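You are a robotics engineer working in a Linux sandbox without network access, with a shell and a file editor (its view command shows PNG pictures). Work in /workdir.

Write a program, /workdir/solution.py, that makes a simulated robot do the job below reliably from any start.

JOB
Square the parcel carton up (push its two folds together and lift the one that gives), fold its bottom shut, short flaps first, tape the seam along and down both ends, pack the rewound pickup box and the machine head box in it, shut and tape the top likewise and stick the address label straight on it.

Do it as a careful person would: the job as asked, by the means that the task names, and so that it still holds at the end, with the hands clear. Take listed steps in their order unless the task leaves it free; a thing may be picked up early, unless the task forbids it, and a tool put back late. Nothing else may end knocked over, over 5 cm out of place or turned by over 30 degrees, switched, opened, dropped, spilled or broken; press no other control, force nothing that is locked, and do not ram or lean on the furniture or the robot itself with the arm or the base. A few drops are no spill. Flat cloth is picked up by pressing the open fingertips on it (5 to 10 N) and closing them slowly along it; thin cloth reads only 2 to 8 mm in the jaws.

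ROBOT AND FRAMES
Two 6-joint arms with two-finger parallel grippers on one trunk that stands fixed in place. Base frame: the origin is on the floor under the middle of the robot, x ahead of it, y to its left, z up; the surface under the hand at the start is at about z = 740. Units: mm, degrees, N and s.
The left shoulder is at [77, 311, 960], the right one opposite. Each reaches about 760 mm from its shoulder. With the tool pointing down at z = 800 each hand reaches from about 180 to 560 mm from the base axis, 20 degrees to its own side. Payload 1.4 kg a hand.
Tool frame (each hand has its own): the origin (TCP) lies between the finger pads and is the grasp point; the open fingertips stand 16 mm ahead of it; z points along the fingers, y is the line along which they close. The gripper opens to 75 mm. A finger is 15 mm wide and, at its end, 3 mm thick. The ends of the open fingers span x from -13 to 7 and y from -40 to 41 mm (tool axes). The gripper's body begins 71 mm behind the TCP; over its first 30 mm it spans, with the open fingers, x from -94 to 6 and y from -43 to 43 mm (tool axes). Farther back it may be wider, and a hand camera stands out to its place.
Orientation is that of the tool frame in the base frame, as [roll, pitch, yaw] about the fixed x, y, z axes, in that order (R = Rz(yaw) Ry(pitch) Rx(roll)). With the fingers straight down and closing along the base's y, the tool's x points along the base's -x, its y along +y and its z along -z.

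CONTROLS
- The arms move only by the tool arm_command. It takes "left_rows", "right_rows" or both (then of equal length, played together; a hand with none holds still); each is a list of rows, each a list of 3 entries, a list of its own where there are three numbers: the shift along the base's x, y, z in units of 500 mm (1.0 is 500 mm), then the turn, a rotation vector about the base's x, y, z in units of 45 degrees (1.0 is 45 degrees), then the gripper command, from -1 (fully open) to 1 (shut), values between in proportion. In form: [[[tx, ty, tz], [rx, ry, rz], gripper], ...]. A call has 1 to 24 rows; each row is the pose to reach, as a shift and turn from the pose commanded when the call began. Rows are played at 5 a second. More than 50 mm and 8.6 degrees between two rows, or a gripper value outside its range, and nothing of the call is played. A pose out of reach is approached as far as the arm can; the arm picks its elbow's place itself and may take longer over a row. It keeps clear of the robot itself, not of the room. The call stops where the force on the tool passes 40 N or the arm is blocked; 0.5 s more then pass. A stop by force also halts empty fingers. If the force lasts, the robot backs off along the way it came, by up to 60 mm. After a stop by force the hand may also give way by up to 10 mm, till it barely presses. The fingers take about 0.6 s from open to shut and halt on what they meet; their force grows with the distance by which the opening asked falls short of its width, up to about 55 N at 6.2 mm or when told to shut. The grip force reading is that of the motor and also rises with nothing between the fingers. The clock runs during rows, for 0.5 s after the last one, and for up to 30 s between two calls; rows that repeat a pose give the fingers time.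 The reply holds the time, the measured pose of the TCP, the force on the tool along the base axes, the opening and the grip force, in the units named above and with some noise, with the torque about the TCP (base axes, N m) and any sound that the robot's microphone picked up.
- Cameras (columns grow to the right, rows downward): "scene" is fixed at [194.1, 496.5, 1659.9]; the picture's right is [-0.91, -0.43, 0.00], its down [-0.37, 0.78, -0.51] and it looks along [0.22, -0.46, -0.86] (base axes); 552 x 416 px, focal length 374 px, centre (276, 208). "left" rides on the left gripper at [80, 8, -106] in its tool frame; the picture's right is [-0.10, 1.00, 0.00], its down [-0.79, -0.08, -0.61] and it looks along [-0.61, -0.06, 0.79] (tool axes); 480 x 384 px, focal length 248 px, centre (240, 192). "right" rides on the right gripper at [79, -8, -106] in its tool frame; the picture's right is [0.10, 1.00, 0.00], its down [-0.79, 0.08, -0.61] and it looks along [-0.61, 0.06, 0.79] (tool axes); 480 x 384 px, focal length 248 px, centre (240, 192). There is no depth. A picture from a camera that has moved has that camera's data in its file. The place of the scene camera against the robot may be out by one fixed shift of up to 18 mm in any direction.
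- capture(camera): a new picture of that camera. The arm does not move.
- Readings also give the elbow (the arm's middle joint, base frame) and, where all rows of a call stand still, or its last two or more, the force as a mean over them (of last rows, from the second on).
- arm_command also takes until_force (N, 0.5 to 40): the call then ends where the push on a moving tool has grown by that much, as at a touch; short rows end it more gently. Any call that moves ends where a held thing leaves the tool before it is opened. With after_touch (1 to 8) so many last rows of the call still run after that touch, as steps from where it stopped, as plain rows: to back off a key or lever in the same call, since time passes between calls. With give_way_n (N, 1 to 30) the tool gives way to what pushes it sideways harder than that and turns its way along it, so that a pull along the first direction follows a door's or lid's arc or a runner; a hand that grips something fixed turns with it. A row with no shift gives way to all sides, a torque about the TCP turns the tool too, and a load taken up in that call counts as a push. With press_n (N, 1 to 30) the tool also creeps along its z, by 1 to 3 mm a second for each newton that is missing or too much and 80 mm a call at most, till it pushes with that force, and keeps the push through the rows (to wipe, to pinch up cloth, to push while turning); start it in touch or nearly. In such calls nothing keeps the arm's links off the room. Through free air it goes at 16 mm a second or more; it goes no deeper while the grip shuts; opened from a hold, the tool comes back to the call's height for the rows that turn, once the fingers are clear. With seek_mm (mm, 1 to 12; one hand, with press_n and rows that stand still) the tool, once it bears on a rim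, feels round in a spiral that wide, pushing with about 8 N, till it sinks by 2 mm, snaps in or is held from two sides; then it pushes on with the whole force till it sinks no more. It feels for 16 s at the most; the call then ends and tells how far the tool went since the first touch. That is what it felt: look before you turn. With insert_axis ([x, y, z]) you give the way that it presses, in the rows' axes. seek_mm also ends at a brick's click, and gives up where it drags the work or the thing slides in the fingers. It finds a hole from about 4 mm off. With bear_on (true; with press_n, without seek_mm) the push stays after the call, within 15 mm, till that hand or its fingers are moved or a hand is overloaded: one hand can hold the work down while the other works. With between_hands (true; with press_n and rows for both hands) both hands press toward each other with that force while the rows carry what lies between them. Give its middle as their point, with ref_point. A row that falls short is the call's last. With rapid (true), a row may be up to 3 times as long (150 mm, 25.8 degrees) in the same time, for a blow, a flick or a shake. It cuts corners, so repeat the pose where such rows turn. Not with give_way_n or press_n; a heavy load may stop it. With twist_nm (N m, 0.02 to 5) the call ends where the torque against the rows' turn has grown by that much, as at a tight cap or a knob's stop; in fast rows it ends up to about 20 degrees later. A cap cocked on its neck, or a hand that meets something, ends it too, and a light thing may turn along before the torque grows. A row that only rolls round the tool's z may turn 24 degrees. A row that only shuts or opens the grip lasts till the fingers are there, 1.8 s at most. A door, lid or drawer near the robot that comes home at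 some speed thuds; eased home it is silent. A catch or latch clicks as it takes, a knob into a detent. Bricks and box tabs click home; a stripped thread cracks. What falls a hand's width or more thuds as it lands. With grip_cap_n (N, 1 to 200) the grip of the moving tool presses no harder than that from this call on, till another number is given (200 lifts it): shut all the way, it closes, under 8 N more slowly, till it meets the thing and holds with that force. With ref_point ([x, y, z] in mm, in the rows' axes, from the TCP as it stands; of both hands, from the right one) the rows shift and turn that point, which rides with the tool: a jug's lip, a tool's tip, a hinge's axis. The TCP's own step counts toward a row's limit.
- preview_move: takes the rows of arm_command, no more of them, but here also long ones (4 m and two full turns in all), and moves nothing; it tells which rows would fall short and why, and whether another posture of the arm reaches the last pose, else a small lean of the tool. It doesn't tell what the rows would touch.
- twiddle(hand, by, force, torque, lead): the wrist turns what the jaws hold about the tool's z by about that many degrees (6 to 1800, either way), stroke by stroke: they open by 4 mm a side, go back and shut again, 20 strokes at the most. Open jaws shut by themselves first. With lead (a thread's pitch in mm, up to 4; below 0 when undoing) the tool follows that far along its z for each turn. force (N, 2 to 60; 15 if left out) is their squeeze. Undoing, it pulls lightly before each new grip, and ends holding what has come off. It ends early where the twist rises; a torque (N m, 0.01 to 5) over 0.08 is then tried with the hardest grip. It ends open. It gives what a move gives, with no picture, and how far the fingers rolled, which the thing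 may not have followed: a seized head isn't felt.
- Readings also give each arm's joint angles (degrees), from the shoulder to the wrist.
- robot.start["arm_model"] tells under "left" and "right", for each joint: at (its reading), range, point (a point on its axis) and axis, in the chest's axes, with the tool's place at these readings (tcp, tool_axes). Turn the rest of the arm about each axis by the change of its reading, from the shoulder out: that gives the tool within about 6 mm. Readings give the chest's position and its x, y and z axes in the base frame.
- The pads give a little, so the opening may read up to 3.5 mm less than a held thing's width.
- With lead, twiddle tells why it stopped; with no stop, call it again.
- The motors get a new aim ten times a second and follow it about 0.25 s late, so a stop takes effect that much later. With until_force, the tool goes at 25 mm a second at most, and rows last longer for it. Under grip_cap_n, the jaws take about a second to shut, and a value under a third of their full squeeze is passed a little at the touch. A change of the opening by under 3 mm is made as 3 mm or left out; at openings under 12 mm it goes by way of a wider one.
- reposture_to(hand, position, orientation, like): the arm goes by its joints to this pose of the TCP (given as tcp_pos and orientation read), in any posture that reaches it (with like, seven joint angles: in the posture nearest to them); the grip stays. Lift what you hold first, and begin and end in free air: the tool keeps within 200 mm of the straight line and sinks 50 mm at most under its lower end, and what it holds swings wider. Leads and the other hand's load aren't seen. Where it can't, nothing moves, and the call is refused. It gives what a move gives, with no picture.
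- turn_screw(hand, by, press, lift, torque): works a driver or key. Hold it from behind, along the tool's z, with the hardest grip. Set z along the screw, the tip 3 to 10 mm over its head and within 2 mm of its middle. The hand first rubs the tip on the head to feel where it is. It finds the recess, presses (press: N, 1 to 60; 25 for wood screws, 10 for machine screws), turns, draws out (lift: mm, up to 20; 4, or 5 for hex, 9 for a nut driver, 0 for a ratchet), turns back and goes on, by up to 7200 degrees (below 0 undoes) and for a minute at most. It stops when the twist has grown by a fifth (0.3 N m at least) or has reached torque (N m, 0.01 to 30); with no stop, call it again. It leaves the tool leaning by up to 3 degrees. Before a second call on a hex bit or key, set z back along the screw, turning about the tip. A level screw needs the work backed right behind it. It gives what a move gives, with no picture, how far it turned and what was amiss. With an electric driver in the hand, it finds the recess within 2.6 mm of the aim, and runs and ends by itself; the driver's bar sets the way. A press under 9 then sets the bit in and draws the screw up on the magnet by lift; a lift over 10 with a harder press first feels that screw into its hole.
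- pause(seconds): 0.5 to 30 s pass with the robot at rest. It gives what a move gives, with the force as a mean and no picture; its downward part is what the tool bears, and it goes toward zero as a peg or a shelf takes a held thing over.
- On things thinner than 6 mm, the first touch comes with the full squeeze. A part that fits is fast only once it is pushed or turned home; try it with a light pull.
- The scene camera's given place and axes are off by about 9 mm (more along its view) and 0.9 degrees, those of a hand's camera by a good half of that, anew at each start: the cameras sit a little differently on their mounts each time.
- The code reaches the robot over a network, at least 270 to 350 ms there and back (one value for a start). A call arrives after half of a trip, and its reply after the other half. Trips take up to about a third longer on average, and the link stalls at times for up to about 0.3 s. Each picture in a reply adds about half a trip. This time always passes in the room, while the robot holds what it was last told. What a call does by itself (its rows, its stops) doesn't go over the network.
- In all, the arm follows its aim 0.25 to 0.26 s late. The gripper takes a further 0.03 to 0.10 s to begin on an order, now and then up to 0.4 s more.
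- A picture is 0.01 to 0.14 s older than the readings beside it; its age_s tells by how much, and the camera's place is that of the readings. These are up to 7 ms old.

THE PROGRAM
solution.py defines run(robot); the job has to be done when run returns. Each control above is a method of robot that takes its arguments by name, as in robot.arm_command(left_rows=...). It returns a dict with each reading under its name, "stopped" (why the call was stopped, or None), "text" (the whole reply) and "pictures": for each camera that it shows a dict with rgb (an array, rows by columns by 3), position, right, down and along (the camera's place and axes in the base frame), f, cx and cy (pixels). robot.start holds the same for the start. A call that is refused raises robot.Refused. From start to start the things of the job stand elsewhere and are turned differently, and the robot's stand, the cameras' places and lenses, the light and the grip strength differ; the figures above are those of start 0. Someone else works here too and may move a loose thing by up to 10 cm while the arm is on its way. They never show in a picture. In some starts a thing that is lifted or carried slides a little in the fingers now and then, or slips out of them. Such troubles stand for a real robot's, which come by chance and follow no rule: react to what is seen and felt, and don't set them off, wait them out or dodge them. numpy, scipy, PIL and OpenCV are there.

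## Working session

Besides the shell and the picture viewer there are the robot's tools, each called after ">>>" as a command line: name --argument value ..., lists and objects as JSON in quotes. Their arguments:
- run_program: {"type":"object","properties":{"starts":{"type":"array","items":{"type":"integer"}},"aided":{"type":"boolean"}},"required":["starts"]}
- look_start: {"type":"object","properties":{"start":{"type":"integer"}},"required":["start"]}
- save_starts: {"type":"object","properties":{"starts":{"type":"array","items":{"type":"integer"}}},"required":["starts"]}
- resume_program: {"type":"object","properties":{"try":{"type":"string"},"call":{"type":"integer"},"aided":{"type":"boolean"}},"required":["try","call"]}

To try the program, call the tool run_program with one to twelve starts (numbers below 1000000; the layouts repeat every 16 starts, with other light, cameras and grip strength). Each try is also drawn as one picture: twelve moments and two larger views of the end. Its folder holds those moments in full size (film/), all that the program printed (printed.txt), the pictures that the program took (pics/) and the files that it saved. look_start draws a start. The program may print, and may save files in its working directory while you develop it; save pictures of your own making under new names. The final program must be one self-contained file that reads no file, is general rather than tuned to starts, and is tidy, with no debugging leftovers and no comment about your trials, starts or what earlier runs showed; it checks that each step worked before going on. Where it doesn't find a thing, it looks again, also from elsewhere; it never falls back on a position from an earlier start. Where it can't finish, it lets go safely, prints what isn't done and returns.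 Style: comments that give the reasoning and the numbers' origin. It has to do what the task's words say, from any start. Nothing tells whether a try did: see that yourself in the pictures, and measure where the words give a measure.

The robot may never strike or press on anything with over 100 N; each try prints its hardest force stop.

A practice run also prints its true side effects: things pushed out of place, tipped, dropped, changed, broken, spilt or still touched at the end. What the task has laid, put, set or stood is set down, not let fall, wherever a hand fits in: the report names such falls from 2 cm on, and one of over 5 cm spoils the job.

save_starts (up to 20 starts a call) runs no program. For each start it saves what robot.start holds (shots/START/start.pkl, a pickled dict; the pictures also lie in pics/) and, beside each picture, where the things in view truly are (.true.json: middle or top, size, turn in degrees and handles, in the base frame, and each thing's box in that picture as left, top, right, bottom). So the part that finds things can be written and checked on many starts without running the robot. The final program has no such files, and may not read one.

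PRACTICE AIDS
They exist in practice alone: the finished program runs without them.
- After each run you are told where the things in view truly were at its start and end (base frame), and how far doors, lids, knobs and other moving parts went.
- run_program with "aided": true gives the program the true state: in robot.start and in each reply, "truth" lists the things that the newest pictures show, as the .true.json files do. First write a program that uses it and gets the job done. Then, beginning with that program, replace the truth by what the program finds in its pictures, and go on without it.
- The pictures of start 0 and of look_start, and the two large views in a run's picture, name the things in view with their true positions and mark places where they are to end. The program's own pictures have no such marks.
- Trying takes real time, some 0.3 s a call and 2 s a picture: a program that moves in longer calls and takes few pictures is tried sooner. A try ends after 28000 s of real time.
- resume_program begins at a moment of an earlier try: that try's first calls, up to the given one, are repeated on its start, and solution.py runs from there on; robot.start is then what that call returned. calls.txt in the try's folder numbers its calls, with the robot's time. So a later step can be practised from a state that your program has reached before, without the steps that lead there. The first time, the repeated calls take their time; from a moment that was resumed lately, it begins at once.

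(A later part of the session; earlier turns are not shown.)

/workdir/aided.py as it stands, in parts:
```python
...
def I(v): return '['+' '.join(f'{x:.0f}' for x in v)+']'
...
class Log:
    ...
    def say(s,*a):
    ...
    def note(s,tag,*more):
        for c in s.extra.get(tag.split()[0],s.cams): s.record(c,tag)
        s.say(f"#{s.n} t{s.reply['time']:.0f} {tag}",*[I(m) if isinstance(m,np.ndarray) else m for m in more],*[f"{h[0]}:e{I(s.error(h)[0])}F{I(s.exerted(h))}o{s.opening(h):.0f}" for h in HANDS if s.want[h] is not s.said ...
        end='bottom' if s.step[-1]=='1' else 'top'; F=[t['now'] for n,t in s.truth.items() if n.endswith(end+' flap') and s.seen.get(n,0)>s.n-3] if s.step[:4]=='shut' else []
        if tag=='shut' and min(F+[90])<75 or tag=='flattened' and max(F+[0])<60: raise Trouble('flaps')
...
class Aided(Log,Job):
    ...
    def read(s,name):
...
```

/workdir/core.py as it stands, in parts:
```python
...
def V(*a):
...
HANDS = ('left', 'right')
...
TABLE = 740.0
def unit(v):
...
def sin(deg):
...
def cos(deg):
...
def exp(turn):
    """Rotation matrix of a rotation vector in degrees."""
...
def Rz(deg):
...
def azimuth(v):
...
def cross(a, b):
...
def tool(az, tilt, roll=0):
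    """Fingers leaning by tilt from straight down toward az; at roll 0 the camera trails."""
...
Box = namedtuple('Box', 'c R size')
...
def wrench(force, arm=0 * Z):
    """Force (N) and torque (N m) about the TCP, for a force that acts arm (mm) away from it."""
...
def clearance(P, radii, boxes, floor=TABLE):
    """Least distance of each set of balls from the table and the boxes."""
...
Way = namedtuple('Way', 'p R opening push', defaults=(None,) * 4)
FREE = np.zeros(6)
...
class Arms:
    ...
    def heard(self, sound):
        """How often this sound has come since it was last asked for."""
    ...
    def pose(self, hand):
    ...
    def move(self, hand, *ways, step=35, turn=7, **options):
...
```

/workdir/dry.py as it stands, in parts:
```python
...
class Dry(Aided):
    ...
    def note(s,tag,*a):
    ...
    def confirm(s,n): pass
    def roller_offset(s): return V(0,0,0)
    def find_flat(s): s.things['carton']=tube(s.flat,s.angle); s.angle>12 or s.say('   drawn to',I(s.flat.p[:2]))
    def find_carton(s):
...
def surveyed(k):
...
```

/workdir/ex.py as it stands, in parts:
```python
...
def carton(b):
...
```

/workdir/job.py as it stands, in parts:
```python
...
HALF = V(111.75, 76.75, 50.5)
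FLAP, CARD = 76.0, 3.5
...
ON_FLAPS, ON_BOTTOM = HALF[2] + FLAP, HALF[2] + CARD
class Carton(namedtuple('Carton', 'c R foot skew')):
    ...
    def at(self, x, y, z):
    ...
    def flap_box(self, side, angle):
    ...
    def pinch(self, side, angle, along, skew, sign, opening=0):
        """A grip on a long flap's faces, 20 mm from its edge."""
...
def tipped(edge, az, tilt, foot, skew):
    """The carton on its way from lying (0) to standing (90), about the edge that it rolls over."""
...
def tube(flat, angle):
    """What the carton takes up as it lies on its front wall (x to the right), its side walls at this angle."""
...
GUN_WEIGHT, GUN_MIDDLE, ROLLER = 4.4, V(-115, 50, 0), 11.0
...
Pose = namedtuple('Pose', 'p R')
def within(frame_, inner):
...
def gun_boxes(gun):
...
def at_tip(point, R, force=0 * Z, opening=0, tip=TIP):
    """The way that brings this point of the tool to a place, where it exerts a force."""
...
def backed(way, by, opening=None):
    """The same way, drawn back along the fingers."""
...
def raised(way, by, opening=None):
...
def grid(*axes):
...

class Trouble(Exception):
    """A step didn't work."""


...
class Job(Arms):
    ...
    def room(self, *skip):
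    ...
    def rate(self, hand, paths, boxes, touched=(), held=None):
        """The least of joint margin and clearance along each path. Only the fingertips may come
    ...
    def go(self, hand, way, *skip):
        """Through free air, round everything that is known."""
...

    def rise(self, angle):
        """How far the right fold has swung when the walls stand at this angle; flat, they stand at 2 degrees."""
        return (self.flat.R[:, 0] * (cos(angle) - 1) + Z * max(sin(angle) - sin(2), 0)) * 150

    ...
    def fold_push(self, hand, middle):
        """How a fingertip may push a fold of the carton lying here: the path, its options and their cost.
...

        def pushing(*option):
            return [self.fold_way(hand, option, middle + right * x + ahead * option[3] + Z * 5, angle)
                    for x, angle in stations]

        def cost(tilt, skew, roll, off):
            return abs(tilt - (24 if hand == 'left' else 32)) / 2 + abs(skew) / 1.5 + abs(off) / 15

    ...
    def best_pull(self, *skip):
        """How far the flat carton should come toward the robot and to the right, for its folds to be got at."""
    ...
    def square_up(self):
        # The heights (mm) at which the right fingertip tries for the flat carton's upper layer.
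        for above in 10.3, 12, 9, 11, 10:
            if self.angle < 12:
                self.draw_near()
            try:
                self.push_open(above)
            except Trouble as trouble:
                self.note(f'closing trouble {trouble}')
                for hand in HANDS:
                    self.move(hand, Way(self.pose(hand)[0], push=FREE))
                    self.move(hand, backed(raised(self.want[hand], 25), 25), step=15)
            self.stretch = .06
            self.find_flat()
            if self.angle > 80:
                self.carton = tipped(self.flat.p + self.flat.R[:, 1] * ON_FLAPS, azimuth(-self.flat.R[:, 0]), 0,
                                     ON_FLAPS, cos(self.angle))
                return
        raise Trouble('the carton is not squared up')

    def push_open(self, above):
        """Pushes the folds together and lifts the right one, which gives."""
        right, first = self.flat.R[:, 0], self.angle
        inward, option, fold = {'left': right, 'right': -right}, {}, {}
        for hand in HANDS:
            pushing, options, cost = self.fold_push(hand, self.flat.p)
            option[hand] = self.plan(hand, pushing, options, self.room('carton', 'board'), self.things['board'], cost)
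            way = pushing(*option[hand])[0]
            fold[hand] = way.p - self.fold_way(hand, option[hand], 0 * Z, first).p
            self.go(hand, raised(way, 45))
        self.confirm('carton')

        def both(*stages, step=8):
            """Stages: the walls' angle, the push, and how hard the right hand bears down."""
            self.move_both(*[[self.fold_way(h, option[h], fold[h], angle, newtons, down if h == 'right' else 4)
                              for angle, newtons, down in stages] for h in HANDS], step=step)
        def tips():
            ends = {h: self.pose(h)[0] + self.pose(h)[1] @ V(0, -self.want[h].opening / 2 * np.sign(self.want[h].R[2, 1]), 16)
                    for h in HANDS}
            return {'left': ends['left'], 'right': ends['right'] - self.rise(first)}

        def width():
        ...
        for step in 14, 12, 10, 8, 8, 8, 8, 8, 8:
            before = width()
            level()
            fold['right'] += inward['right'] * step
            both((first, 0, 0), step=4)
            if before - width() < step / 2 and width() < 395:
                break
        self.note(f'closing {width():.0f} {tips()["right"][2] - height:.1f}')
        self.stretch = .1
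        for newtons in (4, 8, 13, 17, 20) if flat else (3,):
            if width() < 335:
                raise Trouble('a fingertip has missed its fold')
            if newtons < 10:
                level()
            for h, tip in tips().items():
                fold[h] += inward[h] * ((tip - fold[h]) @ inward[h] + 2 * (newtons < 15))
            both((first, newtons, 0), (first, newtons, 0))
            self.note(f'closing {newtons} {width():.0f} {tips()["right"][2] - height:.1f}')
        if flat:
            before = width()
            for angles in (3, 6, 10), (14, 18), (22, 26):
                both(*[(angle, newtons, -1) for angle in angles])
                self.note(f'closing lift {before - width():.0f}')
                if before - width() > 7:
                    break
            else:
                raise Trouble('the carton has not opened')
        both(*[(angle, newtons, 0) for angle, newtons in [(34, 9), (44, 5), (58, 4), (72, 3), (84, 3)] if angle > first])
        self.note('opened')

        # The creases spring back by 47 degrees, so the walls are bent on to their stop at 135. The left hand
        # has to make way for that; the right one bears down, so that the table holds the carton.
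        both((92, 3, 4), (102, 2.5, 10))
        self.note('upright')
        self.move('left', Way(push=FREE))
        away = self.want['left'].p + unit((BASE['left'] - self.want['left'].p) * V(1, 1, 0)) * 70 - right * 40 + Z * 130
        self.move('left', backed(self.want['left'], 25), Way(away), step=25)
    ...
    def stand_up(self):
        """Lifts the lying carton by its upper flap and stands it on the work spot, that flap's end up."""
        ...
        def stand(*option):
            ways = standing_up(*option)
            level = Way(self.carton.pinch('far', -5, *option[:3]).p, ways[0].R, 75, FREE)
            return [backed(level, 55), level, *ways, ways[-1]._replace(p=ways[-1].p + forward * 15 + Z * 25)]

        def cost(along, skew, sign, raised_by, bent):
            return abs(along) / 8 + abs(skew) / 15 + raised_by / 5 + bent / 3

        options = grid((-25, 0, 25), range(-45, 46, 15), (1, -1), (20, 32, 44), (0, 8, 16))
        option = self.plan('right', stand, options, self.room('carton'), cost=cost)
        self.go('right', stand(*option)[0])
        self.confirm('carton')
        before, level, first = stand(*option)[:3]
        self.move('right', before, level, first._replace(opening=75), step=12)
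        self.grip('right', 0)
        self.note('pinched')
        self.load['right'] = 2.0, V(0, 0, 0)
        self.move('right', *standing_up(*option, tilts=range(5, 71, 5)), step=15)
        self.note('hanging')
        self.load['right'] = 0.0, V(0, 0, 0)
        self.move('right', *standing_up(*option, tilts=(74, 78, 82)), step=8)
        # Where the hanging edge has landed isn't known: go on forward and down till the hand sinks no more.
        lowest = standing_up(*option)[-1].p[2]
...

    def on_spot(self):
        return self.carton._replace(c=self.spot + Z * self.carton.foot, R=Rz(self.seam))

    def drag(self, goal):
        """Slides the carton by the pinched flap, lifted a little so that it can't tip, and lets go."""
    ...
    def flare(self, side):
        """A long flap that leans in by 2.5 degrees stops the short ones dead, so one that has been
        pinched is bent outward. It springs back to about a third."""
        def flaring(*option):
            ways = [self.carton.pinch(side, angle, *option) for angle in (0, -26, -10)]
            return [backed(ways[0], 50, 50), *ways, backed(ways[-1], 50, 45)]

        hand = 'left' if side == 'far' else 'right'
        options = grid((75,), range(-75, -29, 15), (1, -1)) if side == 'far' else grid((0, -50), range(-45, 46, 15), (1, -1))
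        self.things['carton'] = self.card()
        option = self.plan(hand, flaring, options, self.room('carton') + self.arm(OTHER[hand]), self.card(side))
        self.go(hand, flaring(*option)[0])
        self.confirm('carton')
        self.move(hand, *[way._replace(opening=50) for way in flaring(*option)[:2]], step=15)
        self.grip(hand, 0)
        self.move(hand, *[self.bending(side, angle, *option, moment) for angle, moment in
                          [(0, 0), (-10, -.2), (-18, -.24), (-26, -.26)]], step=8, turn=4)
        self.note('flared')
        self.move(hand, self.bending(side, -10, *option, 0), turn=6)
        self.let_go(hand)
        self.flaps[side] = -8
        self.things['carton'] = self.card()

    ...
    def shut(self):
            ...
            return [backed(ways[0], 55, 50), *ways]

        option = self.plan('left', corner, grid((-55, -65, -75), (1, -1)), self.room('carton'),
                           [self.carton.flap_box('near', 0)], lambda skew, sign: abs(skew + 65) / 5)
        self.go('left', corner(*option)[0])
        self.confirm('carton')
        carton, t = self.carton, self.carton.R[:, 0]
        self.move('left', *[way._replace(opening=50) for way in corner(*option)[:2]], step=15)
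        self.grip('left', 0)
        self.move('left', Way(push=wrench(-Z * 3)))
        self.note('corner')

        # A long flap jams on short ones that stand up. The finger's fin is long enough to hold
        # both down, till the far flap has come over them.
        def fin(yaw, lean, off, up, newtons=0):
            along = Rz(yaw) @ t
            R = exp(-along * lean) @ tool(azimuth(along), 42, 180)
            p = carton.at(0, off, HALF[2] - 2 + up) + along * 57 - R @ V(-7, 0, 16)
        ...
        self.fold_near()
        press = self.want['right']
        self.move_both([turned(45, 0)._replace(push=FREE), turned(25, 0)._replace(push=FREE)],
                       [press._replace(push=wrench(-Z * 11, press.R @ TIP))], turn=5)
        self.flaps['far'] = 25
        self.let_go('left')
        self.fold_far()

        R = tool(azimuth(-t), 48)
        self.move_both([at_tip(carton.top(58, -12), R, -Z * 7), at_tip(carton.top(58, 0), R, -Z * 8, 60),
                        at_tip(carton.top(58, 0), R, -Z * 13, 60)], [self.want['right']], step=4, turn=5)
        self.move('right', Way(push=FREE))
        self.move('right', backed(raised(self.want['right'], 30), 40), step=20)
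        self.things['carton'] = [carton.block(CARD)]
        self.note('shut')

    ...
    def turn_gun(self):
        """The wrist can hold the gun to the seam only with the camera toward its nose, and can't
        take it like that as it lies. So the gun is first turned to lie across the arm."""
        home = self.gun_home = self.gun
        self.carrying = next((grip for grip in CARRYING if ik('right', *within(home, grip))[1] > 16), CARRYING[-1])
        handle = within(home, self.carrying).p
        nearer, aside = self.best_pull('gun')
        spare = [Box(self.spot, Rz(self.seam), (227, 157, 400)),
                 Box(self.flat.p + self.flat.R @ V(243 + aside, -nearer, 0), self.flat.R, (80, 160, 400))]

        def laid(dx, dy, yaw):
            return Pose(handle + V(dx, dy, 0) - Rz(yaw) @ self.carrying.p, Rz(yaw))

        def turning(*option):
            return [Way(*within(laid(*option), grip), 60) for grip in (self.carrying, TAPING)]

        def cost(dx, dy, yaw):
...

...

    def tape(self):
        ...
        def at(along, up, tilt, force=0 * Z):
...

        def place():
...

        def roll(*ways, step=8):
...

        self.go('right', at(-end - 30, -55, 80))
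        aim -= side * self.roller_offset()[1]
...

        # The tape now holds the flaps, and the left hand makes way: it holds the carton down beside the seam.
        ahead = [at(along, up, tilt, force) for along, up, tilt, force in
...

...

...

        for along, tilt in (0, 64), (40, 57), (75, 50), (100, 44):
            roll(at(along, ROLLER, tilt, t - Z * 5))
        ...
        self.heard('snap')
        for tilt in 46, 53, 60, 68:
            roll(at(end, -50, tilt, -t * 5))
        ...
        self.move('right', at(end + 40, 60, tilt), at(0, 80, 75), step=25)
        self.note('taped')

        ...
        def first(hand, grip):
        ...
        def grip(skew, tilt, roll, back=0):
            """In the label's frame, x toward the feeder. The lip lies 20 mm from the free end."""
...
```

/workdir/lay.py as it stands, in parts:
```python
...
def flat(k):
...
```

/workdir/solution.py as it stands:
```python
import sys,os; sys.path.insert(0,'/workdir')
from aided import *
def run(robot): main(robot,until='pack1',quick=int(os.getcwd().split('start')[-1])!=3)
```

View /workdir/v/a.png

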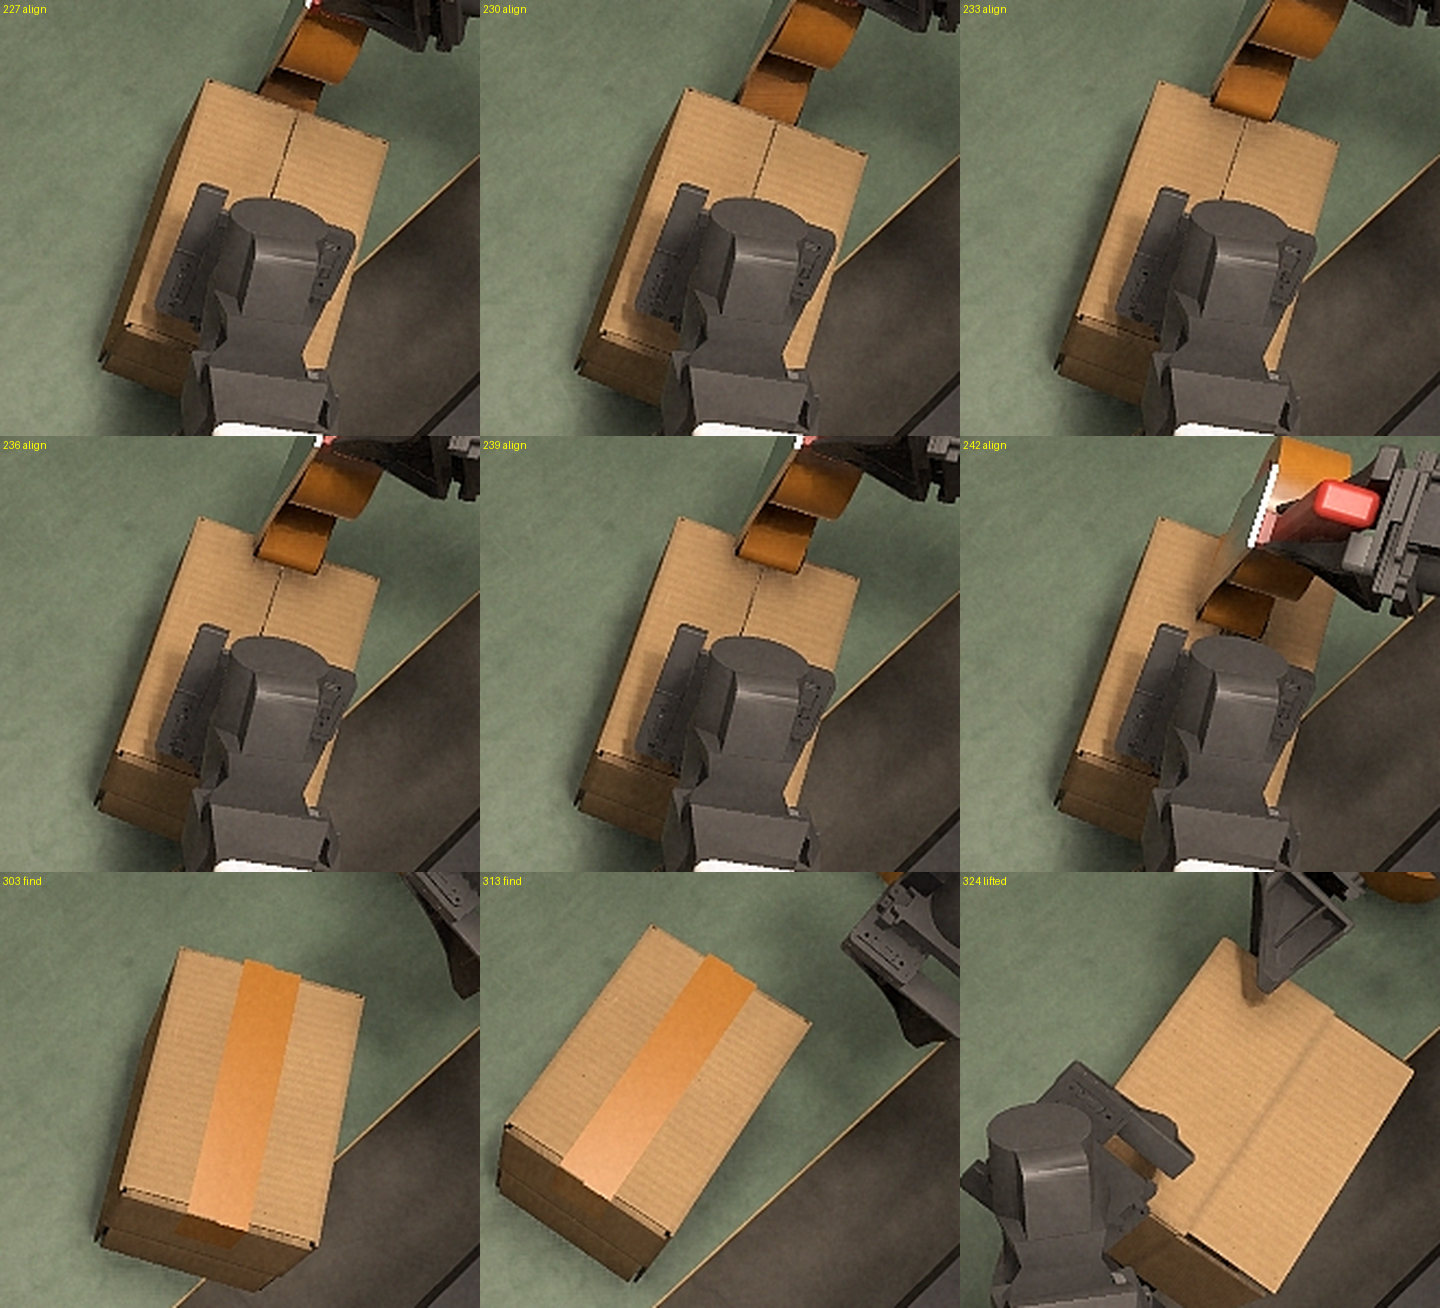

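```bash
cd /workdir && python3 recs.py 083_start15 319 320 329 330 339 344 -s 1
```

```text
(no output)
```

View /workdir/v/a.png

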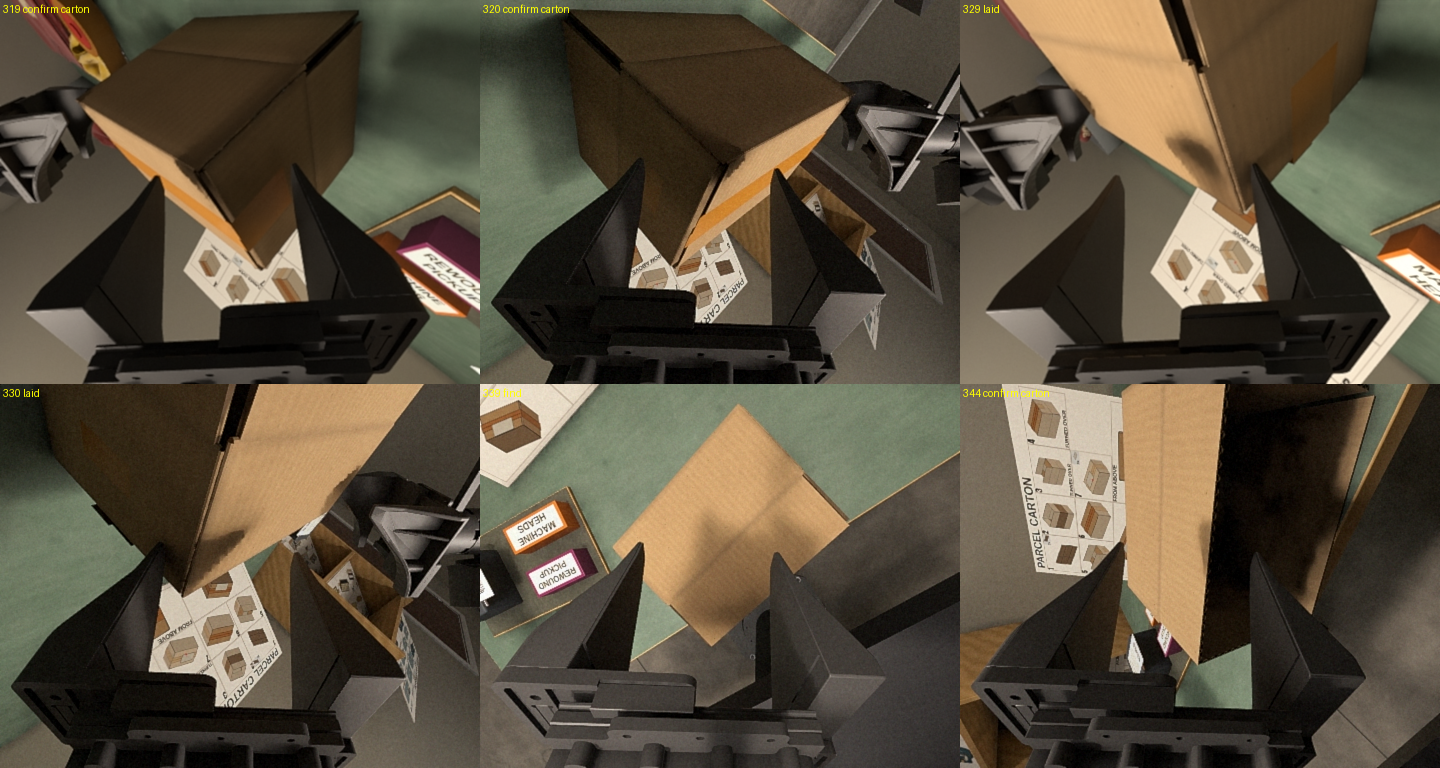

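```bash
cd /workdir && python3 recs.py 080_start4 | tr ' ' '\n' | grep -E '^1[12]' | tr '\n' ' '; python3 recs.py 080_start4 121 123 126 -s 1
```

```text
111s:overbent 117s:flat 121s:confirm 122l:confirm 123r:confirm 126s:pinched 128s:hanging 
```

View /workdir/v/a.png

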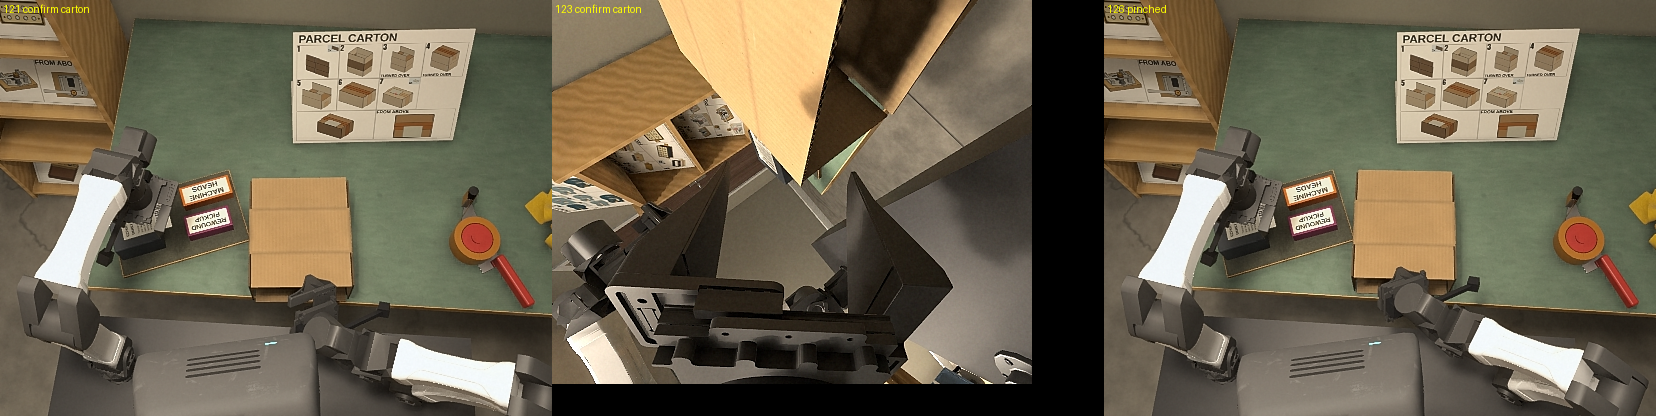

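```bash
cd /workdir && cp job.py old/job12b.py && python3 - <<'E'
s=open('job.py').read()
a=s.index("    def rise(self, angle):"); b=s.index("    def push_open(self, above):")
new='''    def best_pushes(self, *skip):
        """The pushes, two at the most, that bring the flat carton to where its folds are easiest to get at."""
        boxes, origin = self.room('carton', 'board', *skip), Pose(0 * Z, np.eye(3))
        options = grid((16, 24, 32), (-14, 0, 14), (-30, 0))
        paths = {hand: [fold_path(origin, hand, 2, *option) for option in options] for hand in HANDS}
        costs = {hand: np.array([fold_cost(hand, *option) / 2 for option in options]) for hand in HANDS}
        outline = np.array(grid(np.linspace(-113, 263, 9), np.linspace(-ON_FLAPS, ON_FLAPS, 7), (5,)))

        def gap(flat):
            return clearance(flat.p + outline @ flat.R.T, 0, self.room('carton', *skip), 0)

        def ease(flat):
            merits = []
            for hand in HANDS:
                placed = [[Way(*within(flat, way), way.opening) for way in path] for path in paths[hand]]
                merits.append((np.minimum(self.rate(hand, placed, boxes, self.things['board']), 16) - costs[hand]).max())
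            # It must stay on the table, and far enough out to be taken by its near flap later.
            cramped = max(self.edge + 110 - (flat.p + flat.R[:, 0] * 75)[0], 0) / 2 + max(410 - flat.p[0], 0) / 5
            return min(merits) + sum(merits) / 5 - cramped - max(min(gap(self.flat), 25) - gap(flat), 0)

        def pushes(flat):
            for edge, way in ((75, ON_FLAPS), -Y), ((75, -ON_FLAPS), Y), ((-113, 0), X):
                for off in (-130, 0, 130) if way[1] else (0,):
                    point, way_ = flat.p + flat.R @ V(edge[0] + off, edge[1], 0), flat.R @ way
                    if self.push_plan(point, way_ * 70, rated=True) > 8:
                        yield from ((point, way_ * by, off) for by in (40, 75, 110))

        def tried(before, flat):
            after = [(before + [push], pushed(flat, *push)) for push in pushes(flat)]
            return [(ease(flat) - sum(2.5 + np.linalg.norm(push[1]) / 60 for push in plan), plan, flat) for plan, flat in after]

        plans = [(ease(self.flat), [], self.flat)]
        if plans[0][0] < 15:
            firsts = sorted(tried([], self.flat), key=lambda plan: -plan[0])
            plans += firsts + [plan for _, *first in firsts[:5] for plan in tried(*first)]
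        return max(plans, key=lambda plan: plan[0])

    def push_plan(self, edge, by, rated=False):
        """Ways that set both open fingertips behind an edge and push it along."""
        out, low = -unit(by), edge[2] < TABLE + 10

        def pushing(tilt, roll):
            return [at_tip(edge + out * gap + Z * up, tool(azimuth(out), tilt, roll), -Z * newtons * low, 75)
                    for gap, up, newtons in [(28, 40, 0), (28, 4, 0), (26, 0, 2), (by @ out, 0, 1), (20 + by @ out, 40, 0)]]

        # The fin must not be what meets the edge.
        options = grid(range(0, 41, 8), (0,)) + grid(range(0 if low else -32, 41, 8)[:6 if low else 1], (180,))
        around = self.room('carton', 'board'), self.things['board']
        if rated:
            return self.rate('right', [pushing(*option)[1:4:2] for option in options], *around).max()
        return pushing(*self.plan('right', pushing, options, *around, lambda tilt, roll: abs(tilt - 8) / 8))

    def push(self, edge, by):
        ways = self.push_plan(edge, by)
        self.go('right', ways[0])
        self.confirm('carton')
        self.move('right', *ways, step=12)

    def square_up(self):
        # The right fingertip has to meet the flat carton's upper layer, which is 3.5 mm thick.
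        above = 10
        for _ in range(7):
            for _ in range(3 * (self.angle < 12)):
                plan = self.best_pushes()[1]
                if not plan:
                    break
                self.push(*plan[0][:2])
                self.flat = pushed(self.flat, *plan[0])
                self.find_flat()
            try:
                self.push_open(above)
            except Trouble as trouble:
                self.note(f'closing trouble {trouble}')
                above += {SLIPPED: -1.2, STIFF: 1.4}.get(str(trouble), 0)
                for hand in HANDS:
                    self.move(hand, Way(self.pose(hand)[0], push=FREE))
                    self.move(hand, backed(raised(self.want[hand], 25), 25), step=15)
            self.stretch = .06
            self.find_flat()
            if self.angle > 78:
                self.carton = tipped(self.flat.p + self.flat.R[:, 1] * ON_FLAPS, azimuth(-self.flat.R[:, 0]), 0,
                                     ON_FLAPS, cos(self.angle))
                return
        raise Trouble('the carton is not squared up')

'''
s=s[:a]+new+s[b:]
s=s.replace('''class Trouble(Exception):''','''def fold_rise(flat, angle):
    """How far the right fold has swung when the walls stand at this angle; flat, they stand at 2 degrees."""
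    return (flat.R[:, 0] * (cos(angle) - 1) + Z * max(sin(angle) - sin(2), 0)) * 150


def fold_way(flat, hand, option, fold, angle, newtons=0, down=0):
    """A fingertip at a fold of the lying carton. The left hand is shut, and leans away from the
    rising wall; the right one has the fold between its fingers."""
    (tilt, skew, _), side = option, 1 if hand == 'left' else -1
    if hand == 'left':
        tilt, opening = np.interp(angle, (45, 90), (tilt, 44)), 0
    else:
        fold, opening = fold + fold_rise(flat, angle), np.interp(angle, (12, 60), (18, 32))
    inward = flat.R[:, 0] * side
    R = tool(azimuth(inward), tilt, -90 * side) @ exp(Y * skew)
    return at_tip(fold, R, inward * newtons - Z * down, opening, V(0, -opening / 2 * np.sign(R[2, 1]), 16))


def fold_path(flat, hand, angle, *option):
    """The left fingertip is set down 22 mm off its fold, and the right one brings the carton to it."""
    stations = [(-135, angle), (-135, 70), (-135, 100)] if hand == 'left' else [(288, angle), (241, 45), (241, 90), (241, 135)]
    return [fold_way(flat, hand, option, flat.p + flat.R @ V(x, option[2], 5), angle) for x, angle in stations]


def fold_cost(hand, tilt, skew, off):
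    return abs(tilt - (24 if hand == 'left' else 32)) / 2 + abs(skew) / 1.5 + abs(off) / 15


def pushed(flat, point, by, off):
    """Where a push leaves the flat carton. Off its middle the inner fingertip alone bears, and turns it;
    the friction is taken to act 115 mm from the middle."""
    middle, R = flat.p + flat.R[:, 0] * 75, flat.R
    arm = (point - middle) @ R - X * np.sign(off) * 37
    for _ in range(4):
        r, u = R @ arm * (off != 0), by / 4
        v = (115 ** 2 * u + r * (r @ u)) / (115 ** 2 + r @ r)
        middle, R = middle + v, Rz(np.degrees(cross(r, v)[2]) / 115 ** 2) @ R
    return Pose(middle - R[:, 0] * 75, R)


SLIPPED, STIFF = 'a fingertip has slipped over its fold', 'the carton has not opened'


class Trouble(Exception):''')
s=s.replace('''            pushing, options, cost = self.fold_push(hand, self.flat.p)
            option[hand] = self.plan(hand, pushing, options, self.room('carton', 'board'), self.things['board'], cost)
''','''            def pushing(*option):
                return fold_path(self.flat, hand, first, *option)

            option[hand] = self.plan(hand, pushing, grid(range(12, 41, 4), range(-18, 19, 6), (-30, -15, 0, 15)),
                                     self.room('carton', 'board'), self.things['board'], functools.partial(fold_cost, hand))
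''')
s=s.replace("self.fold_way(","fold_way(self.flat, ").replace("self.rise(first)","fold_rise(self.flat, first)")
s=s.replace('''            if width() < 335:
                raise Trouble('a fingertip has missed its fold')
            if newtons < 10:''','''            if newtons < 10:''')
s=s.replace('''            self.note(f'closing {newtons} {width():.0f} {tips()["right"][2] - height:.1f}')
''','''            self.note(f'closing {newtons} {width():.0f} {tips()["right"][2] - height:.1f}')
            # The arms give by about a millimetre for each newton.
            if flat and (width() < 338 - newtons or tips()['right'][2] > height + 6.5):
                raise Trouble(SLIPPED)
''')
s=s.replace("raise Trouble('the carton has not opened')","raise Trouble(STIFF)")
s=s.replace('''        nearer, aside = self.best_pull('gun')
''','''        flat = self.best_pushes('gun')[2]
''').replace("Box(self.flat.p + self.flat.R @ V(243 + aside, -nearer, 0), self.flat.R, (80, 160, 400))]","Box(flat.p + flat.R @ V(243, 0, 0), flat.R, (80, 200, 400))]")

# stand-up: flap as an obstacle, push away when too near, check of the pinch
s=s.replace('''        option = self.plan('right', stand, options, self.room('carton'), cost=cost)
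        self.go('right', stand(*option)[0])''','''        touched = [[self.carton.flap_box('far', 0)]] * 2 + [[]] * 6
        for _ in range(2):
            easy = [stand(*option) for option in options if option[3] < 40]
            if self.rate('right', easy, self.room('carton'), touched).max() > 9 or self.carton.c[0] > 430:
                break
            self.push(self.carton.at(0, -HALF[1] + 12, HALF[2] + FLAP), -self.carton.R[:, 2] * 45)
            self.carton = self.carton._replace(c=self.carton.c - self.carton.R[:, 2] * 45)
            self.find_carton()
            touched = [[self.carton.flap_box('far', 0)]] * 2 + [[]] * 6
        option = self.plan('right', stand, options, self.room('carton'), touched, cost)
        self.go('right', stand(*option)[0])''')
s=s.replace('''        self.move('right', before, level, first._replace(opening=75), step=12)
        self.grip('right', 0)''','''        self.move('right', before, level, first._replace(opening=75), step=12)
        self.pinch('right')''')
s=s.replace('''step=15)
            self.grip('right', 0)
            self.drag(''','''step=15)
            self.pinch('right')
            self.drag(''')
s=s.replace('''        self.grip(hand, 0)
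        self.move(hand, *[self.bending''','''        self.pinch(hand)
        self.move(hand, *[self.bending''')
s=s.replace('''        self.grip('left', 0)
        self.move('left', Way(push=wrench(-Z * 3)))''','''        self.pinch('left')
        self.move('left', Way(push=wrench(-Z * 3)))''')
s=s.replace('''    def on_spot(self):''','''    def pinch(self, hand):
        """Shuts the jaws on a flap; the pads give, so its 3.5 mm read as about 2."""
        self.grip(hand, 0)
        if not .9 < self.opening(hand) < 9:
            raise Trouble(f'the {hand} hand has missed the flap')

    def on_spot(self):''')

a=s.index("        self.go('right', at(-end - 30, -55, 80))"); b=s.index("        # The tape now holds the flaps")
s=s[:a]+'''        self.stretch = .1
        self.go('right', at(-end - 30, -55, 80))
        aim -= side * self.roller_offset()[1]
        self.heard('snap'), self.heard('rip')
        roll(at(-end - 15, -55, 80))
        roll(at(-end, -55, 80), at(-end, -55, 80, t * 6.5))
        wall = t * (place()[0] + end)
        aim += wall
        roll(at(-end, -38, 80, t * 6.5 + Z), at(-end, -22, 80, t * 6.5 + Z))
        # The tape tears if the roller skips 30 mm. The hand isn't known well enough for that, so the
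        # corners are felt for: there the roller runs ahead of its push.
        for up in range(-15, 21, 6):
            before = place()[0]
            roll(at(-end, up, 79, t * 4.5 + Z))
            if place()[0] > before + 4 and up > -12:
                break
        roll(at(-end + 8, max(up, 4) + 6, 77), at(-end + 16, ROLLER, 75, -Z * 2), at(-end + 16, ROLLER, 74, -Z * 6))
        aim += Z * (place()[2] - ROLLER) - wall * .7
        roll(at(-75, ROLLER, 72, t - Z * 5.5), at(-40, ROLLER, 70, t - Z * 5.5))

'''+s[b:]
a=s.index("        for along, tilt in (0, 64), (40, 57), (75, 50), (100, 44):"); b=s.index("        for tilt in 46, 53, 60, 68:")
s=s[:a]+'''        roll(*[at(along, ROLLER, tilt, t - Z * 5.5) for along, tilt in [(0, 64), (40, 55), (75, 47)]])
        roll(at(90, ROLLER, 43, t - Z * 4))
        top = place()[2]
        for along in np.arange(97, end + 30, 7):
            roll(at(along, ROLLER, 41, t - Z * 4))
            if place()[2] < top - 6:
                break
        aim += t * (place()[0] - end)
        roll(at(end + 2, -4, 39), at(end, -4, 38, -t * 2), at(end, -4, 37, -t * 6))
        aim += t * (place()[0] - end)
        roll(at(end, -30, 37, -t * 6 - Z), at(end, -50, 37, -t * 6 - Z))
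        self.say('   snaps', self.heard('snap'))
'''+s[b:]
s=s.replace('''        self.note('taped')''','''        self.stretch = .06
        self.note('taped')''')
s=s.replace("at_tip(carton.top(58, 0), R, -Z * 13, 60)], [self.want['right']], step=4, turn=5)","at_tip(carton.top(58, 0), R, -Z * 16, 60)], [self.want['right']], step=4, turn=5)")
s=s.replace("R = tool(azimuth(-t), 48)","R = tool(azimuth(-t), 42)")
open('job.py','w').write(s)
s=open('aided.py').read()
s=s.replace("if s.want[h] is not s.said.get(h) and tag!='roll']","if (s.want[h] is not s.said.get(h) if tag!='roll' else h=='left' and s.step=='tape1')]")
open('aided.py','w').write(s)
E
cat t7.py; cat dry.py | head -60
```

```text
from dry import *
for k in map(int,sys.argv[1:]):
    b=surveyed(k); o=[f'{k} e{b.edge} {I(b.flat.p[:2])} {azimuth(b.flat.R[:,0]):.0f} gun{I(within(b.gun,CARRYING[0]).p[:2])}']
    b.say=lambda *a:None; b.go=lambda *a:None; b.move=lambda *a,**k:None; b.grip=b.drag=b.go
    b.take_gun=lambda *a:None; b.put_gun=lambda g:(b.things.update(gun=gun_boxes(g)),o.append(f'>{I(within(g,CARRYING[0]).p[:2])}/{azimuth(g.R[:,0]):.0f}'))
    b.planned=lambda h,p,op,sc:p.__name__ in('pushing','stand') and o.append(f'{h[0]}{tuple(map(int,op))}={sc:.0f}'.replace(' ',''))
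    b.turn_gun(); b.square_up(); o.append(f'->{I(b.flat.p[:2])}'); b.stand_up()
    print(*o)
"""dry run: python3 dry.py layout...  (hands go where they are wanted; things are where they are expected)"""
import sys,os,pickle; sys.path.insert(0,'/workdir')
from aided import *
class Dry(Aided):
    def call(s,name,**k):
        s.n+=1; r=dict(s.reply); r.update(stopped=None,text='',time=r['time']+.9+.2*len(k.get('left_rows',k.get('right_rows',[])))); s.reply=r; return r
    def record(s,*a): pass
    def note(s,tag,*a):
        if tag=='landing':
            p=s.want['right'].p.copy(); p[2]=max(p[2],s.carton.foot+TABLE+106); s.reply['right_tcp_pos']=p; s.want['right']=s.want['right']._replace(p=p)
    def save(s): pass
    def push_open(s,above):
        for h in HANDS:
            path,options,cost=s.fold_push(h,s.flat.p); sc=int(os.environ.get('SC',14)); os.environ['SC']='99'; s.plan(h,path,options,s.room('carton','board'),s.things['board'],cost); os.environ['SC']=str(sc)
        s.flat,s.angle=Pose(s.flat.p-s.flat.R[:,0]*10,s.flat.R),87
    def reaches(s,*a): return True
    def confirm(s,n): pass
    def roller_offset(s): return V(0,0,0)
    def find_flat(s): s.things['carton']=tube(s.flat,s.angle); s.angle>12 or s.say('   drawn to',I(s.flat.p[:2]))
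    def find_carton(s):
        for h in HANDS: s.park(h,s.carton.c,*[s.carton.at(x,y,50) for x in(-100,100) for y in(-70,70)])
        s.things['carton']=grown([s.carton.block(CARD if s.step in('find3','find3b','find7') else FLAP)],5)
    def play(s,paths,**k):
        for h,rows in paths.items():
            rows=list(itertools.accumulate(rows,fill,initial=s.want[h]))[1:]
            q,m,_=ik(h,np.array([w.p for w in rows]),np.array([w.R for w in rows]))
            if m.min()<3: s.say('  UNREACHABLE',h,m.argmin(),len(m),I(q[m.argmin()]),m.min().round())
        super().play(paths,**k)
        for h in paths:
            s.reply[h+'_tcp_pos']=s.want[h].p; s.reply[h+'_orientation']=Rotation.from_matrix(s.want[h].R).as_euler('xyz',degrees=True); s.reply[h+'_opening']=s.want[h].opening
    def planned(s,hand,path,option,score):
        if path.__name__ not in('parking','viewing') and score<int(os.environ.get('SC',14)): s.say('   plan',hand,path.__name__,tuple(x if isinstance(x,str) else int(x) for x in option),round(score))
    def survey(s):
        T=s.truth; T.update(lay.layout(s.k)); c,C=lay.flat(s.k)
        T.setdefault('red tape gun',dict(centre=[lay.EDGE[s.k]+220,c[1]-390,769],yaw=-5))
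        global KNOWN
        import aided; aided.KNOWN='/tmp/dry/known'; super().survey(); aided.KNOWN='/workdir/known'
def setup(k,root='dry'):
    d=f'/tmp/{root}/start{k}'; os.makedirs(d,exist_ok=True); os.chdir(d); open('log.txt','w')
    class Robot: start=pickle.load(open(f'/workdir/shots/{k}/start.pkl','rb')); Refused=RuntimeError
    return Robot()
def surveyed(k):
    b=Dry(setup(k,'dry2')); b.glance=lambda *a,**k:None; b.park=lambda *a:None; b.show_fingers=lambda *a:None; b.survey(); del b.park; b.choose_spot(); return b
if __name__=='__main__':
    for k in map(int,sys.argv[1:]): main(setup(k),Dry,until=os.environ.get('UNTIL'))
```

```bash
cd /workdir && python3 - <<'E'
s=open('dry.py').read()
s=s.replace("""            path,options,cost=s.fold_push(h,s.flat.p); sc=""","""            def pushing(*o): return fold_path(s.flat,h,2,*o)
            path,options,cost=pushing,grid(range(12, 41, 4), range(-18, 19, 6), (-30, -15, 0, 15)),functools.partial(fold_cost,h); sc=""")
s=s.replace("s.reply[h+'_opening']=s.want[h].opening","s.reply[h+'_opening']=s.want[h].opening or 2")
open('dry.py','w').write(s)
open('t7.py','w').write('''from dry import *
for k in map(int,sys.argv[1:]):
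    t0=time.process_time(); b=surveyed(k); o=[f'{k} e{b.edge} {I(b.flat.p[:2])} {azimuth(b.flat.R[:,0]):.0f} gun{I(within(b.gun,CARRYING[0]).p[:2])}']
    b.say=lambda *a:None; b.go=lambda *a:None; b.move=lambda *a,**k:None; b.grip=b.drag=b.pinch=b.go; b.park=b.go
    b.take_gun=lambda *a:None; b.put_gun=lambda g:(b.things.update(gun=gun_boxes(g)),o.append(f'>{I(within(g,CARRYING[0]).p[:2])}/{azimuth(g.R[:,0]):.0f}'))
    b.planned=lambda h,p,op,sc:p.__name__ in('pushing','stand') and o.append(f'{h[0]}{tuple(map(int,op))}={sc:.0f}'.replace(' ',''))
    b.find_flat=lambda:(b.things.update(carton=tube(b.flat,b.angle)),b.angle<12 and o.append(f'=>{I(b.flat.p[:2])}{azimuth(b.flat.R[:,0]):.0f}'))
    b.turn_gun(); b.square_up(); b.stand_up()
    print(*o,f'{time.process_time()-t0:.0f}s',flush=True)
''')
E
(OMP_NUM_THREADS=1 python3 t7.py 0 1 2 3 4 5 6 7 > /tmp/a.txt 2>&1 &  OMP_NUM_THREADS=1 python3 t7.py 8 9 10 11 12 13 14 15 > /tmp/b.txt 2>&1; wait); cat /tmp/a.txt /tmp/b.txt
```

```text
0 e273 [520 -142] -108 gun[458 -546] >[378 -666]/30 r(40,0)=28 =>[497 -213]-108 r(40,0)=28 =>[457 -214]-102 r(24,0)=45 =>[418 -205]-102 l(24,-6,-30)=22 r(20,-6,-30)=23 r(0,0,-1,32,8)=23 8s
1 e213 [400 -219] -83 gun[371 -670] >[311 -730]/10 r(24,180)=24 =>[409 -293]-83 r(24,0)=24 =>[386 -284]-89 r(24,180)=25 =>[426 -283]-89 l(24,-12,0)=20 r(12,0,-30)=24 r(0,-15,-1,44,8)=26 9s
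2 e200 [431 -222] -125 gun[320 -571] >[340 -651]/20 r(8,0)=46 =>[399 -199]-125 r(8,0)=31 =>[376 -231]-125 l(24,-18,-30)=20 r(32,0,0)=29 r(0,0,-1,44,8)=25 10s
3 e193 [375 -42] -99 gun[363 -440] >[283 -560]/20 r(24,180)=23 =>[410 -61]-105 l(24,0,15)=24 r(24,0,-30)=23 r(0,0,-1,32,8)=20 7s
4 e253 [458 -96] -78 gun[369 -428] >[329 -548]/30 r(32,0)=32 =>[384 -111]-78 r(8,180)=29 =>[403 -95]-72 l(24,-18,-30)=26 r(20,0,-15)=23 r(0,0,-1,44,8)=23 11s
5 e257 [462 -134] -86 gun[445 -616] >[365 -696]/20 r(16,0)=29 =>[465 -174]-86 r(32,0)=37 =>[425 -177]-86 l(24,0,-30)=15 r(28,0,-30)=23 r(0,-15,-1,32,8)=23 9s
6 e177 [381 -53] -95 gun[432 -444] >[352 -584]/30 r(24,180)=24 =>[418 -69]-101 l(24,0,15)=24 r(28,0,-30)=23 r(0,0,-1,32,8)=22 7s
7 e263 [463 -60] -76 gun[414 -416] >[334 -556]/40 l(24,0,0)=25 r(20,-6,-15)=21 r(0,0,-1,20,8)=23 2s
8 e357 [553 -251] -112 gun[517 -609] >[437 -689]/20 r(40,0)=28 =>[516 -236]-112 r(40,0)=20 =>[442 -233]-100 r(8,180)=29 =>[482 -241]-100 l(24,-18,-15)=21 r(12,0,-30)=22 r(0,-15,-1,20,8)=22 8s
9 e373 [550 -177] -94 gun[508 -546] >[448 -646]/30 r(40,0)=18 =>[510 -174]-94 l(32,0,-30)=10 r(16,-12,-30)=22 r(0,-15,-1,20,8)=21 7s
10 e200 [404 -72] -86 gun[305 -534] >[285 -614]/10 r(32,0)=25 =>[410 -147]-86 l(24,6,15)=18 r(24,0,15)=21 r(0,0,-1,44,8)=23 7s
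11 e243 [462 -127] -110 gun[387 -539] >[307 -679]/50 r(40,0)=28 =>[436 -198]-110 l(28,-18,15)=23 r(20,-18,-30)=19 r(0,0,-1,20,8)=23 8s
12 e193 [388 -240] -90 gun[358 -647] >[278 -747]/20 r(24,180)=26 =>[425 -253]-96 l(24,0,0)=-1 r(24,0,0)=21 r(0,-15,-1,32,8)=25 7s
13 e367 [492 -21] -90 gun[490 -470] >[450 -590]/30 r(40,0)=14 =>[492 -131]-90 l(24,0,0)=13 r(12,-12,-30)=20 r(0,-15,-1,20,8)=21 8s
14 e257 [409 -158] -106 gun[407 -546] >[467 -586]/30 r(40,0)=28 =>[398 -197]-106 r(24,0)=33 =>[387 -235]-106 l(24,0,-30)=17 r(32,0,0)=25 r(0,0,-1,44,8)=24 8s
15 e283 [468 -90] -68 gun[475 -480] >[415 -600]/40 r(40,0)=21 =>[423 -84]-80 l(24,0,-30)=32 r(20,0,-15)=23 r(0,0,-1,44,8)=23 6s
```

```bash
cd /workdir && cat > t8.py <<'E'
from dry import *
for k in map(int,sys.argv[1:]):
    b=surveyed(k); print(k,{n:(I(v[0].c[:2]),round(azimuth(v[0].R[:,0]))) for n,v in b.things.items() if n not in('leaflet','cloth')})
    f0=b.flat; del b.things['gun']
    opts=grid(range(12, 41, 4), range(-18, 19, 6), (-30, -15, 0, 15))
    for yaw in (-80,-95,-110):
        print(' yaw',yaw)
        for x in (380,410,440):
            row=[]
            for y in f0.p[1]+V(40,0,-40,-80,-120):
                f=Pose(V(x,y,TABLE),Rz(yaw)); r=[]
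                for h in HANDS:
                    sc=b.rate(h,[fold_path(f,h,2,*o) for o in opts[::3]],b.room('carton','board'),b.things['board']); r.append(sc.max())
                row.append(f'{y:.0f}:{r[0]:.0f}/{r[1]:.0f}')
            print('  ',x,*row)
E
OMP_NUM_THREADS=1 python3 t8.py 12 1 9
```

```text
12 {'carton': ('[388 -315]', -90), 'gun': ('[463 -622]', 0), 'rewound pickup box': ('[421 -23]', 131), 'machine head box': ('[490 36]', 131), 'feeder': ('[337 144]', 131), 'board': ('[398 73]', 41)}
 yaw -80
   380 -200:8/55 -240:3/53 -280:24/53 -320:34/45 -360:38/21
   410 -200:-1/53 -240:3/53 -280:3/51 -320:28/30 -360:37/7
   440 -200:-6/53 -240:-3/53 -280:3/34 -320:13/14 -360:34/-8
 yaw -95
   380 -200:-1/56 -240:-4/56 -280:3/56 -320:20/53 -360:37/53
   410 -200:-1/56 -240:-1/56 -280:-1/54 -320:17/53 -360:34/53
   440 -200:-4/56 -240:-2/54 -280:-1/53 -320:18/53 -360:28/42
 yaw -110
   380 -200:-1/51 -240:-3/55 -280:-0/53 -320:21/56 -360:21/56
   410 -200:-1/56 -240:-2/56 -280:0/56 -320:9/56 -360:6/55
   440 -200:-2/56 -240:2/56 -280:1/56 -320:9/56 -360:-11/53
1 {'carton': ('[409 -293]', -83), 'gun': ('[458 -606]', 23), 'rewound pickup box': ('[526 109]', -144), 'machine head box': ('[473 182]', -144), 'feeder': ('[353 40]', -144), 'board': ('[428 94]', 126)}
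 yaw -80
   380 -179:-34/56 -219:-28/53 -259:2/53 -299:25/53 -339:37/34
   410 -179:-22/53 -219:-10/53 -259:4/53 -299:28/41 -339:38/19
   440 -179:-3/53 -219:-2/53 -259:8/44 -299:34/25 -339:37/4
 yaw -95
   380 -179:-5/56 -219:-2/56 -259:1/56 -299:29/54 -339:37/53
   410 -179:-1/56 -219:-1/56 -259:-1/56 -299:30/53 -339:36/53
   440 -179:-2/56 -219:-3/56 -259:-0/54 -299:29/53 -339:34/53
 yaw -110
   380 -179:-1/44 -219:-0/55 -259:-1/54 -299:13/56 -339:33/56
   410 -179:-2/52 -219:-3/55 -259:-1/56 -299:18/56 -339:17/56
   440 -179:-0/55 -219:-3/56 -259:3/56 -299:11/56 -339:-0/55
9 {'carton': ('[545 -252]', -94), 'gun': ('[613 -520]', 0), 'rewound pickup box': ('[479 205]', -15), 'machine head box': ('[455 118]', -15), 'feeder': ('[642 114]', -15), 'board': ('[552 138]', -105)}
 yaw -80
   380 -137:24/56 -177:37/56 -217:38/53 -257:38/53 -297:38/53
   410 -137:8/55 -177:34/53 -217:38/53 -257:38/53 -297:38/42
   440 -137:8/53 -177:31/53 -217:38/53 -257:38/45 -297:38/26
 yaw -95
   380 -137:9/56 -177:34/56 -217:38/56 -257:38/56 -297:38/54
   410 -137:6/56 -177:30/56 -217:38/56 -257:38/56 -297:37/53
   440 -137:1/56 -177:27/56 -217:38/56 -257:37/54 -297:37/53
 yaw -110
   380 -137:7/40 -177:37/44 -217:37/53 -257:37/54 -297:34/56
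   410 -137:1/49 -177:32/52 -217:36/55 -257:34/56 -297:34/56
   440 -137:-1/56 -177:27/55 -217:34/56 -257:34/56 -297:20/56
```

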